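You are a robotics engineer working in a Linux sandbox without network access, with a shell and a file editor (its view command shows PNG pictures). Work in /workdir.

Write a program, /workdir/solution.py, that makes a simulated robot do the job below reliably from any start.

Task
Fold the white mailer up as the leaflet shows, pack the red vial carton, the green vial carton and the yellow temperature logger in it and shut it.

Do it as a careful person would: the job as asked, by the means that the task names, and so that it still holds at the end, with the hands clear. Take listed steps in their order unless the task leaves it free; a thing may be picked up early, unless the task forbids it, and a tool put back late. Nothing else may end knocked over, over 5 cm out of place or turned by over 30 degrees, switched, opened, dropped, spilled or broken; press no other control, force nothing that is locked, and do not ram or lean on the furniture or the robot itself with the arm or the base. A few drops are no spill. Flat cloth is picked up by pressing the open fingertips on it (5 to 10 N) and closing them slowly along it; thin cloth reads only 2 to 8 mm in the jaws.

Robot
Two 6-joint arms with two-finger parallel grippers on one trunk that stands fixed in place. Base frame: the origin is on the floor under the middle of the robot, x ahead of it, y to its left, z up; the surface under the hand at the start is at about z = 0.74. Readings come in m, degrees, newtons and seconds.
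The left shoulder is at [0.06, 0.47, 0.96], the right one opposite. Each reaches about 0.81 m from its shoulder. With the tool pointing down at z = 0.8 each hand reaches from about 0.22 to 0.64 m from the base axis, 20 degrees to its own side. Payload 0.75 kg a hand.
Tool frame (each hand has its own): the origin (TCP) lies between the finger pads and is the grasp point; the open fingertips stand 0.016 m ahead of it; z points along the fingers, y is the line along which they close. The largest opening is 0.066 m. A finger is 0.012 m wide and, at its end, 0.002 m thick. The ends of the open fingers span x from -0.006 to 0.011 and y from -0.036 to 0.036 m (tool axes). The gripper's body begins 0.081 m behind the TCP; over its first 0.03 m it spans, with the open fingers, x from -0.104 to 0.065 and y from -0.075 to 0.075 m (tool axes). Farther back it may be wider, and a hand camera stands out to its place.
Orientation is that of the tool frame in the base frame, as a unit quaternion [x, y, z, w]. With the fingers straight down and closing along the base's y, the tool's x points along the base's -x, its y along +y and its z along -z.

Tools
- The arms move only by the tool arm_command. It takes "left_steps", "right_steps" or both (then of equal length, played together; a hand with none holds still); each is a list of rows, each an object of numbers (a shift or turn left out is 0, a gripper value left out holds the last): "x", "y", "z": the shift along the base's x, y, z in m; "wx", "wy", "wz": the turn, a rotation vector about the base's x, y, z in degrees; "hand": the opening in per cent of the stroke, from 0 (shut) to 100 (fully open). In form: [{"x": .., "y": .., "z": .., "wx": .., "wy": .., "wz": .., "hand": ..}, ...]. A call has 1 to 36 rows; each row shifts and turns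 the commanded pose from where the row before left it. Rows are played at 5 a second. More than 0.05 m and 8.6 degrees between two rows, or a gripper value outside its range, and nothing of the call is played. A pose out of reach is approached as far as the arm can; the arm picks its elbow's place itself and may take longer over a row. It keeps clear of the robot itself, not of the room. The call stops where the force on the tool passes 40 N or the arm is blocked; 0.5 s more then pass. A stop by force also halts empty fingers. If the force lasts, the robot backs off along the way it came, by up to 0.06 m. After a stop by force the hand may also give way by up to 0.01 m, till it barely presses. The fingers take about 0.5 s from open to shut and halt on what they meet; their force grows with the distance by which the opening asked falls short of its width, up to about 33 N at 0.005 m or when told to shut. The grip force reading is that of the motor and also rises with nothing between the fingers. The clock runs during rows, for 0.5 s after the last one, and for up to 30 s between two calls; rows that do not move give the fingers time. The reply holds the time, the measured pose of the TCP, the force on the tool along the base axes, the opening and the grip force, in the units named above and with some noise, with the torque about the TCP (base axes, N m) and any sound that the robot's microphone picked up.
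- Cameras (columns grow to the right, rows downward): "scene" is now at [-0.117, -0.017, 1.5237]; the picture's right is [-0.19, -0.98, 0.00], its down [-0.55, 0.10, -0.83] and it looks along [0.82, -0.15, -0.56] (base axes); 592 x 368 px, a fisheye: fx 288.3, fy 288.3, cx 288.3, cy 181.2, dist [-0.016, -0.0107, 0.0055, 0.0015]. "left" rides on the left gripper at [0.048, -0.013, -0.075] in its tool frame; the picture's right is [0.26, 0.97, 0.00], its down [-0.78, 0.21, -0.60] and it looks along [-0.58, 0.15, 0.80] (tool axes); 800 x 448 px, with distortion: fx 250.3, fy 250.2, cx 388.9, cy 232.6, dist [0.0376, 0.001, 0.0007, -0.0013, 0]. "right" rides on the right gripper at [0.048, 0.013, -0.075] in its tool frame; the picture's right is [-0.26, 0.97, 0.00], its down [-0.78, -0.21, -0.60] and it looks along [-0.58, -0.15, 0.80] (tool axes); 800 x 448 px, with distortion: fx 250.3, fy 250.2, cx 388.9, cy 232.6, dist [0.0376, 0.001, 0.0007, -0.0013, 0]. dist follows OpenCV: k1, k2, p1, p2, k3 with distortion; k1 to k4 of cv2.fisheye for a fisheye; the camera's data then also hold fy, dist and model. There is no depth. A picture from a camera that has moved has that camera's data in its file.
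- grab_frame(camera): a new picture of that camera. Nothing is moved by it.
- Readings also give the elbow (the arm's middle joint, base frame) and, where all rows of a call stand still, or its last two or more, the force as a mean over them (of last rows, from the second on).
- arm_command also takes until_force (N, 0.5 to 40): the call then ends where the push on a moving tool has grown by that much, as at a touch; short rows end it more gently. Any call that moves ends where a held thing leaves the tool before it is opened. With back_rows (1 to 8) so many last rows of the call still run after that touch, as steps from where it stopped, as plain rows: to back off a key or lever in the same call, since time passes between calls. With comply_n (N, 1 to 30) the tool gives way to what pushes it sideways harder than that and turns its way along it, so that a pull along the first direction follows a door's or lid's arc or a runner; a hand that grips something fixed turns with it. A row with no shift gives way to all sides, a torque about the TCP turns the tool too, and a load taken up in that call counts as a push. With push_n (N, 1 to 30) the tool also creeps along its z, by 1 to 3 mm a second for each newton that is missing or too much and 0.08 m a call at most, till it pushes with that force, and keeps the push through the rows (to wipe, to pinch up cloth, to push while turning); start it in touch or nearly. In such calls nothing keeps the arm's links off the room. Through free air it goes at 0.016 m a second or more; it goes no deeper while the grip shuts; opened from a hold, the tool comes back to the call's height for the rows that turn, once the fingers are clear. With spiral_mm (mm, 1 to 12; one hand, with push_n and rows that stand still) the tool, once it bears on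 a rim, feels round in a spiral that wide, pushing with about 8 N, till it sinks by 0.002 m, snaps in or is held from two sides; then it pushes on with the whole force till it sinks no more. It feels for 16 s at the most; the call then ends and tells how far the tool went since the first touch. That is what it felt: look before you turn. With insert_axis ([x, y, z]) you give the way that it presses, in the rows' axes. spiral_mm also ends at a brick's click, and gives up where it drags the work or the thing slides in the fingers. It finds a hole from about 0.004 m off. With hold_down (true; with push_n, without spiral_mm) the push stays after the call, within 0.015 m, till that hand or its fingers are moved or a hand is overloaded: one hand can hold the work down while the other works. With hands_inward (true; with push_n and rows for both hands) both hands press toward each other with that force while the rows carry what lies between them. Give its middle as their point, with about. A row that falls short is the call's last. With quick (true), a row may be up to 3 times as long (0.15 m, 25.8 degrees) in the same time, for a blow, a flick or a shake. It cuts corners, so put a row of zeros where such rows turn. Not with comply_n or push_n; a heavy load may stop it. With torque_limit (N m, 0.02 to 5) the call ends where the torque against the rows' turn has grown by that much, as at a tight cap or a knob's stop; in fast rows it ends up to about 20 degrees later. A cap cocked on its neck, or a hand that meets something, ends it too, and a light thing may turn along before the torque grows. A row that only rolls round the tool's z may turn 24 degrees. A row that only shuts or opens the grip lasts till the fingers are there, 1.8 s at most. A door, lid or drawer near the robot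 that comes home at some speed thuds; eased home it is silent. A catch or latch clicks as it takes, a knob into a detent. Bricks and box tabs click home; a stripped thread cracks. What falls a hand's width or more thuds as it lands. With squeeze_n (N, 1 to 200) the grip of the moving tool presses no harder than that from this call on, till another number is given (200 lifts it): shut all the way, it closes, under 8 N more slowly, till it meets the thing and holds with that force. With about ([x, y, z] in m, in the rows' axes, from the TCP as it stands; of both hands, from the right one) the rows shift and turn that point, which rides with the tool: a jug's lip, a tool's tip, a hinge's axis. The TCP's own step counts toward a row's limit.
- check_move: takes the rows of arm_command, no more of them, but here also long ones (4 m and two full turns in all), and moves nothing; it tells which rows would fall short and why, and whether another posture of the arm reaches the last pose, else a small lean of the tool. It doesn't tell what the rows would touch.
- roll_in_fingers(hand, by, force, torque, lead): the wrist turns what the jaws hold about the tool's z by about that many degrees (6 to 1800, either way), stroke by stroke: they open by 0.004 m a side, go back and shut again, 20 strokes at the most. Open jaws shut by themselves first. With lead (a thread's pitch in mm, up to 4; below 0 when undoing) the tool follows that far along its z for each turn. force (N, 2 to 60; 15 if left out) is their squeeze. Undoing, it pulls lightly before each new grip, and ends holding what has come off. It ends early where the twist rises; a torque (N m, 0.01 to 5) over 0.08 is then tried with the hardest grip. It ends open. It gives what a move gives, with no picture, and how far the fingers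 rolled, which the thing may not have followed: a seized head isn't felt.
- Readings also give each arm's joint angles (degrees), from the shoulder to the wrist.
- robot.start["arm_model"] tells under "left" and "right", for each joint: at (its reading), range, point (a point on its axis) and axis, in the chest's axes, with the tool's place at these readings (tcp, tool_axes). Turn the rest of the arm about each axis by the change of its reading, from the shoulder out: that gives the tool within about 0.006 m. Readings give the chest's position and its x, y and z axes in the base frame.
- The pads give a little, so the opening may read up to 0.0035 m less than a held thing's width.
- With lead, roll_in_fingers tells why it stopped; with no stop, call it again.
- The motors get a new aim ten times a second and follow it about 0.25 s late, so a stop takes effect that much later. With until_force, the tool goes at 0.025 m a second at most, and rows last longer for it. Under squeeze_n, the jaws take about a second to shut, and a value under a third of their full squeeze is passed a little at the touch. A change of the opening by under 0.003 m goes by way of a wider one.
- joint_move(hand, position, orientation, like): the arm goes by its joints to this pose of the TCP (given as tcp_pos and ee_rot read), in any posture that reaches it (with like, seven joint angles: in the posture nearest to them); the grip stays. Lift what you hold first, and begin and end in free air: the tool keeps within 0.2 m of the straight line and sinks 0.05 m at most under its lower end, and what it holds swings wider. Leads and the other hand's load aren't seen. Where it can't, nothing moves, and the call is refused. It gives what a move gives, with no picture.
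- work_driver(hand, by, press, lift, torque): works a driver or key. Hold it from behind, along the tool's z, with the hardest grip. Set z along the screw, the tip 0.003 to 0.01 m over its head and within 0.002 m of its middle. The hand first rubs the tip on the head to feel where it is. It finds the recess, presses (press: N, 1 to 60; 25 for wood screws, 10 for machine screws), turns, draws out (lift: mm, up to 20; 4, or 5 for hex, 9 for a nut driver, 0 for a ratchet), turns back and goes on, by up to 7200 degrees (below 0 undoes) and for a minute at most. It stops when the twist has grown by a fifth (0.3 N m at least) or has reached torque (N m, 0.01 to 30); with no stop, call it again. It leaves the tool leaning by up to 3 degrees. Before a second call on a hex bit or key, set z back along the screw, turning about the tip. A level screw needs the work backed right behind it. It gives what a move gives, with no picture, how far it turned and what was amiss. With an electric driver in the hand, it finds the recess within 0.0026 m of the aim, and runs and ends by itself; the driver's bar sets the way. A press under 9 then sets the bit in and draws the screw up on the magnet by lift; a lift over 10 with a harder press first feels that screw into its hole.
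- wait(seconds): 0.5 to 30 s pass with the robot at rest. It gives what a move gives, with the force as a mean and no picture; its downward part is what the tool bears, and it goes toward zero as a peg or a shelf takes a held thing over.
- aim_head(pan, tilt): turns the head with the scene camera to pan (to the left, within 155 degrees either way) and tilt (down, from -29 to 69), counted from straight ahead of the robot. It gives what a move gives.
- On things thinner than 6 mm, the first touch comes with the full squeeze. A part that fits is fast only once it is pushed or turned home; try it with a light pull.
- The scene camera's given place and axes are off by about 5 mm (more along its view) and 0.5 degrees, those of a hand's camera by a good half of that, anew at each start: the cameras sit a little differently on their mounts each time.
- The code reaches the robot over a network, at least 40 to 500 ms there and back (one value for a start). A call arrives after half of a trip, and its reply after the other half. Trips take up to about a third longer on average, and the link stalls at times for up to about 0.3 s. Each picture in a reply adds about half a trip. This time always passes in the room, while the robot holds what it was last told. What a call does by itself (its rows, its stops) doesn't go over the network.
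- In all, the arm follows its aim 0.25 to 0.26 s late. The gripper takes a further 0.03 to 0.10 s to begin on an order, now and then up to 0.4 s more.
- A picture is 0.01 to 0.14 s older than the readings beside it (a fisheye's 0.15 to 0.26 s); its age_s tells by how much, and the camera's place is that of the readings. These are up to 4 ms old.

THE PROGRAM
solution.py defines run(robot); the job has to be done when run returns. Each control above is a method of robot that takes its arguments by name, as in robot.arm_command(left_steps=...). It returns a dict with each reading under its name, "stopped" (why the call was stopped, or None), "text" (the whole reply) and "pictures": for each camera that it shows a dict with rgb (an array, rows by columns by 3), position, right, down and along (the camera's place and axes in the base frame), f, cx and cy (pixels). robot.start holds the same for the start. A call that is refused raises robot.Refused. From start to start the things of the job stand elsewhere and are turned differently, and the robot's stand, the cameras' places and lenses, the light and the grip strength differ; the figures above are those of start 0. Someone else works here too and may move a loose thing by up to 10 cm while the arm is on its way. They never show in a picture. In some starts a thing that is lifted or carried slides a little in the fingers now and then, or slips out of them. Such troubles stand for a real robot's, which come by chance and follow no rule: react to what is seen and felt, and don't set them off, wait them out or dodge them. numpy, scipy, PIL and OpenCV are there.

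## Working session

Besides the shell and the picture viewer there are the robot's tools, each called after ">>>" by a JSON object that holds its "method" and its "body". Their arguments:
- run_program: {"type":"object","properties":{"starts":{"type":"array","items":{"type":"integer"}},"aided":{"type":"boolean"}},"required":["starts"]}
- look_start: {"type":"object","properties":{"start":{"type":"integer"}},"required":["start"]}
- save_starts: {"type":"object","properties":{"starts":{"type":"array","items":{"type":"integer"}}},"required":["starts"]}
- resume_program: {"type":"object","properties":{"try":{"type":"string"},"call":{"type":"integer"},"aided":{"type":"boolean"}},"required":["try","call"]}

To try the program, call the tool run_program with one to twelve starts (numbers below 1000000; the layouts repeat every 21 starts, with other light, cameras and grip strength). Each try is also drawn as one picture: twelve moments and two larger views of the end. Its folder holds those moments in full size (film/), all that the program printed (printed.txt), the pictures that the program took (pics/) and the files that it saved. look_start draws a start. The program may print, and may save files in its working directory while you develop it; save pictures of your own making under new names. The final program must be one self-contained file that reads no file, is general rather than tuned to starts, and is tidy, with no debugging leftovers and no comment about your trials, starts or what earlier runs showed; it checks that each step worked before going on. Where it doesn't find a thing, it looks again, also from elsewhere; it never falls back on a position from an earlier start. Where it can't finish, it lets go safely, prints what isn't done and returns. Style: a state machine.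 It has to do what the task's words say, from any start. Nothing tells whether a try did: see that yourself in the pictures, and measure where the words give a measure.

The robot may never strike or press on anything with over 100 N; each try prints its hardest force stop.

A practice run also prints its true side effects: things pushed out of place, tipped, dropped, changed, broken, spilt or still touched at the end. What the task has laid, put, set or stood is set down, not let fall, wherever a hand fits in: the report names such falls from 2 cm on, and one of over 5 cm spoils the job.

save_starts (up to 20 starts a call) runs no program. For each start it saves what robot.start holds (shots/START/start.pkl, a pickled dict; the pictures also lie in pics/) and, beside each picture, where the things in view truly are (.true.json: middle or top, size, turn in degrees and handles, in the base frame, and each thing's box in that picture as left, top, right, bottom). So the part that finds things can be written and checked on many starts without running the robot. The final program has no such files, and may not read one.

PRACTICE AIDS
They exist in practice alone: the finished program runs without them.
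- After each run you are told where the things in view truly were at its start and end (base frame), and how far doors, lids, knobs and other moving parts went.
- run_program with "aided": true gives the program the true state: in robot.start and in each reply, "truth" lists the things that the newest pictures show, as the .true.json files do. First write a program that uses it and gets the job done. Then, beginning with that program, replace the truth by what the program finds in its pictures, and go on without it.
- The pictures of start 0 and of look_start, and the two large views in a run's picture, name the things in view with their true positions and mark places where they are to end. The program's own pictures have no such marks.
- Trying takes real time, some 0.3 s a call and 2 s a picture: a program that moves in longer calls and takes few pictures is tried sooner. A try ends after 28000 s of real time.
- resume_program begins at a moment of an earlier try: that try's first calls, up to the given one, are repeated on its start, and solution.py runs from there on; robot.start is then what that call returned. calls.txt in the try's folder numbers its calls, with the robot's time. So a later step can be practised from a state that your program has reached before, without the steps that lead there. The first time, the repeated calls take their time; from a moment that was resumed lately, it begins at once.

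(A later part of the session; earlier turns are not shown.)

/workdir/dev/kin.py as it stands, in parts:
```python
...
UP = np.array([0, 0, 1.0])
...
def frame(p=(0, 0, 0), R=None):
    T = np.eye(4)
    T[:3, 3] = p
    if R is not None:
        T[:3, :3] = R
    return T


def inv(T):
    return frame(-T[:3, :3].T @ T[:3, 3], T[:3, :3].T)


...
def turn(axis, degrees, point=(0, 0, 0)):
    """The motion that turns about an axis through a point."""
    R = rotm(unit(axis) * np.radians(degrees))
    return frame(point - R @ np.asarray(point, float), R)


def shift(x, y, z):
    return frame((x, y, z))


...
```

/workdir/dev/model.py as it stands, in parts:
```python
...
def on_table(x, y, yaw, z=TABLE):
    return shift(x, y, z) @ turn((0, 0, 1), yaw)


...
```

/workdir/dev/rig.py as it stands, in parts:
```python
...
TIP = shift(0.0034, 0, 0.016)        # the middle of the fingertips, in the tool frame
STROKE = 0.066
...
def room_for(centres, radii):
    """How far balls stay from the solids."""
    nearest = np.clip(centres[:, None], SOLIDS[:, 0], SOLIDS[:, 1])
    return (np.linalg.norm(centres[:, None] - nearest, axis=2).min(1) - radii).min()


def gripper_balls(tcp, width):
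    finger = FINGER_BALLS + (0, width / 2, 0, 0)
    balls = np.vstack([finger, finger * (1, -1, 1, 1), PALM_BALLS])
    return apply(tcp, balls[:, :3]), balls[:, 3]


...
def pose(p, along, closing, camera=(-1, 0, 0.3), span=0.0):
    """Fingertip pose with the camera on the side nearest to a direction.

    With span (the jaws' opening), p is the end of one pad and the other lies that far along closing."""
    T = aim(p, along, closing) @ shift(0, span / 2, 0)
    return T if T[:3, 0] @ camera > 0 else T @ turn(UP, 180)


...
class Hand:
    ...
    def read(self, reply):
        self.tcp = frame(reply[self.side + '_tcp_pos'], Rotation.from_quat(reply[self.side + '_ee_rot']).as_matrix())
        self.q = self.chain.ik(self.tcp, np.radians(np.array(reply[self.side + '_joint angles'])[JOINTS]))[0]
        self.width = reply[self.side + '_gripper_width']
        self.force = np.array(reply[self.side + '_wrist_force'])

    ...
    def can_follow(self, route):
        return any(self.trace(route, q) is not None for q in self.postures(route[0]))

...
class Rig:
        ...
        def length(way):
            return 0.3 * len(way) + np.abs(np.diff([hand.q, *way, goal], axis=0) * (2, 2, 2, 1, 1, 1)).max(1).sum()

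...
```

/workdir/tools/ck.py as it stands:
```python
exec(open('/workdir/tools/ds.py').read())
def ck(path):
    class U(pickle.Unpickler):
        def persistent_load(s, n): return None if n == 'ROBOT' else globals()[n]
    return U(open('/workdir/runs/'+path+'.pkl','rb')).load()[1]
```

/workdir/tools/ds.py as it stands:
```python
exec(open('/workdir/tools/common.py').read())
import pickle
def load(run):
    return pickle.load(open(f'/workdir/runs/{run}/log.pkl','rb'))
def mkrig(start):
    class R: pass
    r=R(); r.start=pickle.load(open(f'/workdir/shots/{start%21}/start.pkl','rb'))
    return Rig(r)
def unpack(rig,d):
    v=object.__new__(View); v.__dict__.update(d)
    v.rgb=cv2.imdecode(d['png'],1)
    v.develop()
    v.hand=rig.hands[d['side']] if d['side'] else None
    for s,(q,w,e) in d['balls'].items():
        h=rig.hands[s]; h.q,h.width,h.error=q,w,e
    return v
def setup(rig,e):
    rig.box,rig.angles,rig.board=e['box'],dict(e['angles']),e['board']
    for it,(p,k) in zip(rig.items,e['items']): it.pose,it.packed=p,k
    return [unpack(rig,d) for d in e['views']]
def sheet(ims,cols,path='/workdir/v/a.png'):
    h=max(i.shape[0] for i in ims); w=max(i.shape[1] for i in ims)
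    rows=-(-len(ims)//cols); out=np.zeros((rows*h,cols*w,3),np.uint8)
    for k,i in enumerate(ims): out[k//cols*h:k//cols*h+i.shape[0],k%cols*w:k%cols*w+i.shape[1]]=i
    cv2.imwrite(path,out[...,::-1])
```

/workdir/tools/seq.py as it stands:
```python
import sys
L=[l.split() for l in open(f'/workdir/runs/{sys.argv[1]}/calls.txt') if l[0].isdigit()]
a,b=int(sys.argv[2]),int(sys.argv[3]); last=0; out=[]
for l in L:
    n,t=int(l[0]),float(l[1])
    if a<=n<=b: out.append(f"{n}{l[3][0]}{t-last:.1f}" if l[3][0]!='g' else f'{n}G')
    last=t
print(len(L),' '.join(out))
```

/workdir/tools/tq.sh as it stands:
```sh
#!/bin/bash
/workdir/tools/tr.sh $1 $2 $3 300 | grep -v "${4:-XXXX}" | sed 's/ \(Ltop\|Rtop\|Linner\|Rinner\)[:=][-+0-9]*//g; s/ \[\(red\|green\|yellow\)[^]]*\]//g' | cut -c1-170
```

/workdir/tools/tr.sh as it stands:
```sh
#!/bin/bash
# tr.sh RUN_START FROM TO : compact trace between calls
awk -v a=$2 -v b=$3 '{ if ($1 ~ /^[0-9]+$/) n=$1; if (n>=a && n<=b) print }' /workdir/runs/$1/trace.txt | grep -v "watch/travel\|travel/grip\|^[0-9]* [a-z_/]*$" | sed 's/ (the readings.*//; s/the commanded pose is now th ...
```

```bash
cd /workdir; cat > /tmp/sk.py <<'E'
exec(open('/workdir/tools/ck.py').read())
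rig=ck('102_start81/ck_71')
def skew_grip(item, end, skew, pitch, side):
    """Open fingertips round one end of a thing, from a direction skew to its length."""
    c, n = np.cos(np.radians(skew)), np.sin(np.radians(skew))
    corner = np.array([-item.size[0] / 2, -np.sign(skew) * item.size[1] / 2, 0])
    place = item.pose @ turn(UP, end) @ frame(corner) @ turn(UP, skew)
    return place @ pose((0.012 + item.size[1] * abs(n) * 0 + 0.0, np.sign(skew) * (STROKE / 2 - 0.006), item.size[2] / 2), (pitch, 0, -1), (0, 1, 0), camera=(side, 0, 0))
for k,ys in ((2,(-0.3,-0.4,-0.5)),(0,(0.22,0.3,0.37))):
  item=rig.items[k]; hand=rig.left if k<2 else rig.right
  for x in (0.17,0.18,0.19,0.2,0.21,0.225,0.24):
    row=[]
    for y in ys:
        s=''
        for yaw in (0,45,70,90,110,135):
            item.pose=on_table(x,y,yaw); got=' . '
            for m,sg,end,(pitch,side) in product((0.1,15,30,45,55),(1,-1),(0,180),((0.85,1),(1.15,-1))):
                # rear pad 6 mm behind the near corner that lies farthest to that side
                corner=np.array([-item.size[0]/2, sg*item.size[1]/2,0])
                T=item.pose@turn(UP,end)@frame(corner)@turn(UP,sg*m)@pose((0.012,-sg*(STROKE/2-0.006),item.size[2]/2),(pitch,0,-1),(0,1,0),camera=(side,0,0))
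                route=[shift(0.02,0,0.05)@T@shift(0,0,-0.03),T,shift(0.28-x,min(0,0.32-y),0)@T]
                if min(room_for(*gripper_balls(t@inv(TIP),STROKE)) for t in route)>0.004 and hand.can_follow(route):
                    got=f"{m:2.0f}{'u' if side>0 else 'd'}"; break
            s+=got+' '
        row.append(s)
    print(x,'|'.join(row),flush=True)
E
time python3 /tmp/sk.py
```

```text
0.17  0u 30u  .   .   .  30u | 0u 30u  .   .   .  30u | 0u 30u  .   .   .   .  
0.18  0u  0u  .   .   .   0u | 0u  0u  .   .   .   0u | 0u  0u  .   .   .  45u 
0.19  0u  0u 30u  .  30u  0u | 0u  0u 30u  .  30u  0u | 0u  0u 30u  .   .  45u 
0.2  0u  0u 15u 55u 15u  0u | 0u  0u 15u 55u 15u  0u | 0u  0u 15u 55u  .  45u 
0.21  0u  0u  0u 45u  0u  0u | 0u  0u  0u 45u 15u  0u | 0u  0u  0u 45u  .  45u 
0.225  0u  0u  0u 30u  0u  0u | 0u  0u  0u 30u 15u  0u | 0u  0u  0u 30u 45u 45u 
0.24  0u  0u  0u 15u  0u  0u | 0u  0u  0u 15u 15u  0u | 0u  0u  0u 15u 45u 45u 
0.17  0u 15u  .   .   .  15u | 0u 30u  .   .   .  15u |15u  .   .   .   .  15u 
0.18  0u  0u  .   .   .   0u | 0u 30u  .   .   .   0u |15u  .   .   .   .   0u 
0.19  0u  0u 30u  .  30u  0u | 0u 30u 45u  .  30u  0u |15u  .   .   .  30u  0u 
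0.2  0u  0u 15u 55u 15u  0u | 0u 30u 45u 55u 15u  0u |15u  .   .  55u 15u  0u 
0.21  0u  0u 15u 30u  0u  0u | 0u 30u 45u 30u  0u  0u |15u  .   .  30u  0u  0u 
0.225  0u  0u 15u 30u  0u  0u | 0u 30u 45u 30u  0u  0u |15u  .  45u 30u  0u  0u 
0.24  0u  0u 15u 15u  0u  0u | 0u 30u 45u 15u  0u  0u |15u  .  45u 15u  0u  0u 
real	0m3.924s
user	0m3.469s
sys	0m0.127s
```

```bash
cd /workdir; python3 tools/seq.py 107_start109 19 100; echo; python3 tools/seq.py 107_start111 19 200; echo; bash tools/tq.sh 108_start109 20 60 "watch\|travel" | cut -c1-150
```

```text
896 19a1.9 20a1.6 21j1.3 22a1.5 23j1.3 24G 25G 26G 27a1.5 28a1.0 29a1.0 30a0.8 31a0.8 32a1.7 33a1.4 34j0.8 35j0.8 36a1.3 37a2.0 38a1.0 39a1.2 40a2.1 41a1.0 42j1.5 43a1.2 44j1.7 45a2.0 46G 47G 48G 49a6.9 50j1.6 51a1.4 52j1.8 53G 54G 55G 56a1.4 57a1.0 58a1.1 59a0.8 60a0.8 61a1.8 62a1.9 63j0.8 64j0.8 65a1.2 66a2.2 67a1.0 68a1.3 69a2.0 70a1.0 71j1.6 72a1.4 73j1.6 74a2.7 75G 76G 77G 78a8.8 79j1.6 80a1.4 81j1.8 82G 83G 84G 85a1.4 86a1.1 87a1.0 88a0.8 89a0.8 90a1.7 91a1.0 92a0.8 93a1.2 94j1.6 95a1.5 96j1.7 97a2.3 98G 99G 100G

933 19a1.8 20a1.5 21j1.3 22a1.4 23j1.4 24G 25G 26G 27a1.4 28a1.0 29a0.9 30a0.8 31a0.8 32a1.7 33a1.3 34j0.8 35j0.8 36a1.2 37a2.0 38a0.9 39a1.2 40a2.0 41a0.9 42j1.6 43a1.3 44j1.7 45a1.6 46G 47G 48G 49a6.9 50j1.6 51a1.2 52j1.8 53G 54G 55G 56a1.3 57a1.0 58a1.0 59a0.7 60a0.8 61a1.4 62a2.3 63a0.7 64a1.2 65j1.6 66a1.4 67j1.7 68a1.4 69G 70G 71G 72a1.7 73j1.5 74a1.4 75j1.7 76G 77G 78G 79a1.6 80a1.1 81a1.0 82a0.7 83a0.8 84a1.8 85a1.0 86a0.7 87a1.2 88j1.6 89a1.4 90j1.7 91a1.3 92G 93G 94G 95a1.5 96j2.5 97G 98a1.3 99a1.6 100a1.0 101a0.9 102a1.2 103a0.8 104a0.8 105a0.8 106a0.8 107a1.9 108a1.5 109j2.5 110a1.3 111G 112G 113G 114a1.4 115j2.5 116G 117a1.3 118a1.7 119a1.0 120a1.1 121a0.8 122a0.8 123a1.0 124a1.9 125a1.4 126j2.5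 127a1.3 128G 129G 130G 131a1.8 132j1.3 133j1.5 134G 135j1.0 136G 137a1.5 138a1.0 139a0.9 140a1.0 141a0.8 142a0.7 143a1.8 144a3.2 145a1.0 146a0.9 147a1.0 148a1.0 149a0.7 150a0.8 151a2.2 152a1.2 153a1.2 154j2.2 155j1.0 156a1.6 157G 158G 159G 160a1.9 161j2.4 162G 163a1.7 164a1.0 165a1.0 166a1.0 167a0.8 168a0.8 169a1.5 170a3.5 171a1.0 172a1.0 173a0.9 174a1.0 175a0.8 176a0.8 177a1.1 178a1.2 179a1.2 180j2.6 181j1.3 182a1.2 183G 184G 185G 186a1.4 187j1.7 188a1.6 189a1.0 190a1.0 191a0.7 192a3.6 193G 194G 195j2.4 196a1.5 197a0.9 198a1.0 199a0.8 200a2.3

  #0 q0.93 box 334,-33,-31 moved 0,0,0  ERR -0,2,0.2 
27 bring/slide L -44,74,11 off -0,1,-2 F -5,7,5 w0.3 R 42,-74,12 off -1,-1,-1 F -6,-7,5 w0.0
28 slide/settle L -44,72,12 off -1,-1,-1 F 7,-7,-5 w0.3 R 43,-72,12 off -0,1,-1 F -6,-4,4 w0.0
29 slide/touch_down L -43,72,5 off 0,-1,-0 F -5,8,9 w0.3 R 46,-73,4 off 3,0,-1 F -8,-5,7 w0.0
30 slide/touch_down L -42,71,5 off 1,-2,3 F -6,10,12 w0.3 R 46,-73,4 off 3,1,2 F -8,-8,11 w0.0
31 slide/touch_down R 46,-72,4 off 3,1,5 F -11,-12,17 w0.0
32 bring/slide L -42,71,6 off 1,-2,2 F -0,-0,14 w0.3 R 46,-73,6 off 3,0,2 F 8,9,2 w0.0
33 bring/slide L -62,49,6 off 4,4,2 F 11,-3,4 w0.3 R 65,-61,6 off -1,0,2 F -15,-4,20 w0.0 [white 335,-39,1,-110,0]
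34 bring/slide L -35,76,7 off 3,0,-2 F -0,1,-4 w0.3 R 42,-72,6 off -0,-0,-3 F -2,-2,-6 w0.0
35 bring/slide L -45,74,45 off -1,1,-5 F 5,-8,-7 w0.3 R 42,-74,45 off -1,-1,-5 F 5,5,-6 w0.0
  #1 q0.96 box 335,-38,-19 moved 5,3,-9  ERR 0,1,0.1 
  #2 q0.91 box 336,-38,-19 moved 0,1,0  ERR 0,2,0.1 
50 bring/slide L -29,80,12 off -1,-0,-1 F -6,6,5 w0.2 R 28,-81,11 off -0,-1,-2 F -7,-6,5 w0.1
51 slide/settle L -28,78,12 off 1,-2,-1 F 4,-5,-5 w0.2 R 29,-79,13 off 1,1,-0 F -3,-2,-4 w0.1
52 slide/touch_down L -27,81,5 off 1,1,-0 F -6,5,7 w0.2 R 31,-80,4 off 2,0,-1 F -4,-4,8 w0.1
53 slide/touch_down L -27,81,4 off 1,1,2 F -8,10,11 w0.2 R 31,-80,4 off 3,1,2 F -4,-4,10 w0.1
54 slide/touch_down L -26,81,4 off 2,1,5 F -8,12,15 w0.2 R 32,-79,4 off 4,1,5 F -7,-9,16 w0.1
55 bring/slide L -26,81,6 off 2,1,2 F 8,-10,4 w0.2 R 31,-79,6 off 3,1,2 F 6,7,4 w0.1
56 bring/slide L -43,74,7 off 2,4,3 F 9,2,9 w0.2 R 38,-78,5 off 2,1,1 F -14,-8,24 w0.1 [white 334,-40,1,-104,0]
57 bring/slide L -27,84,7 off -2,1,-3 F -0,-2,-3 w0.2 R 31,-80,6 off 0,0,-2 F -1,-2,-5 w0.1
58 bring/slide L -30,83,44 off -2,2,-6 F 6,-8,-7 w0.2 R 27,-80,47 off -1,-0,-3 F 7,7,-7 w0.1
```

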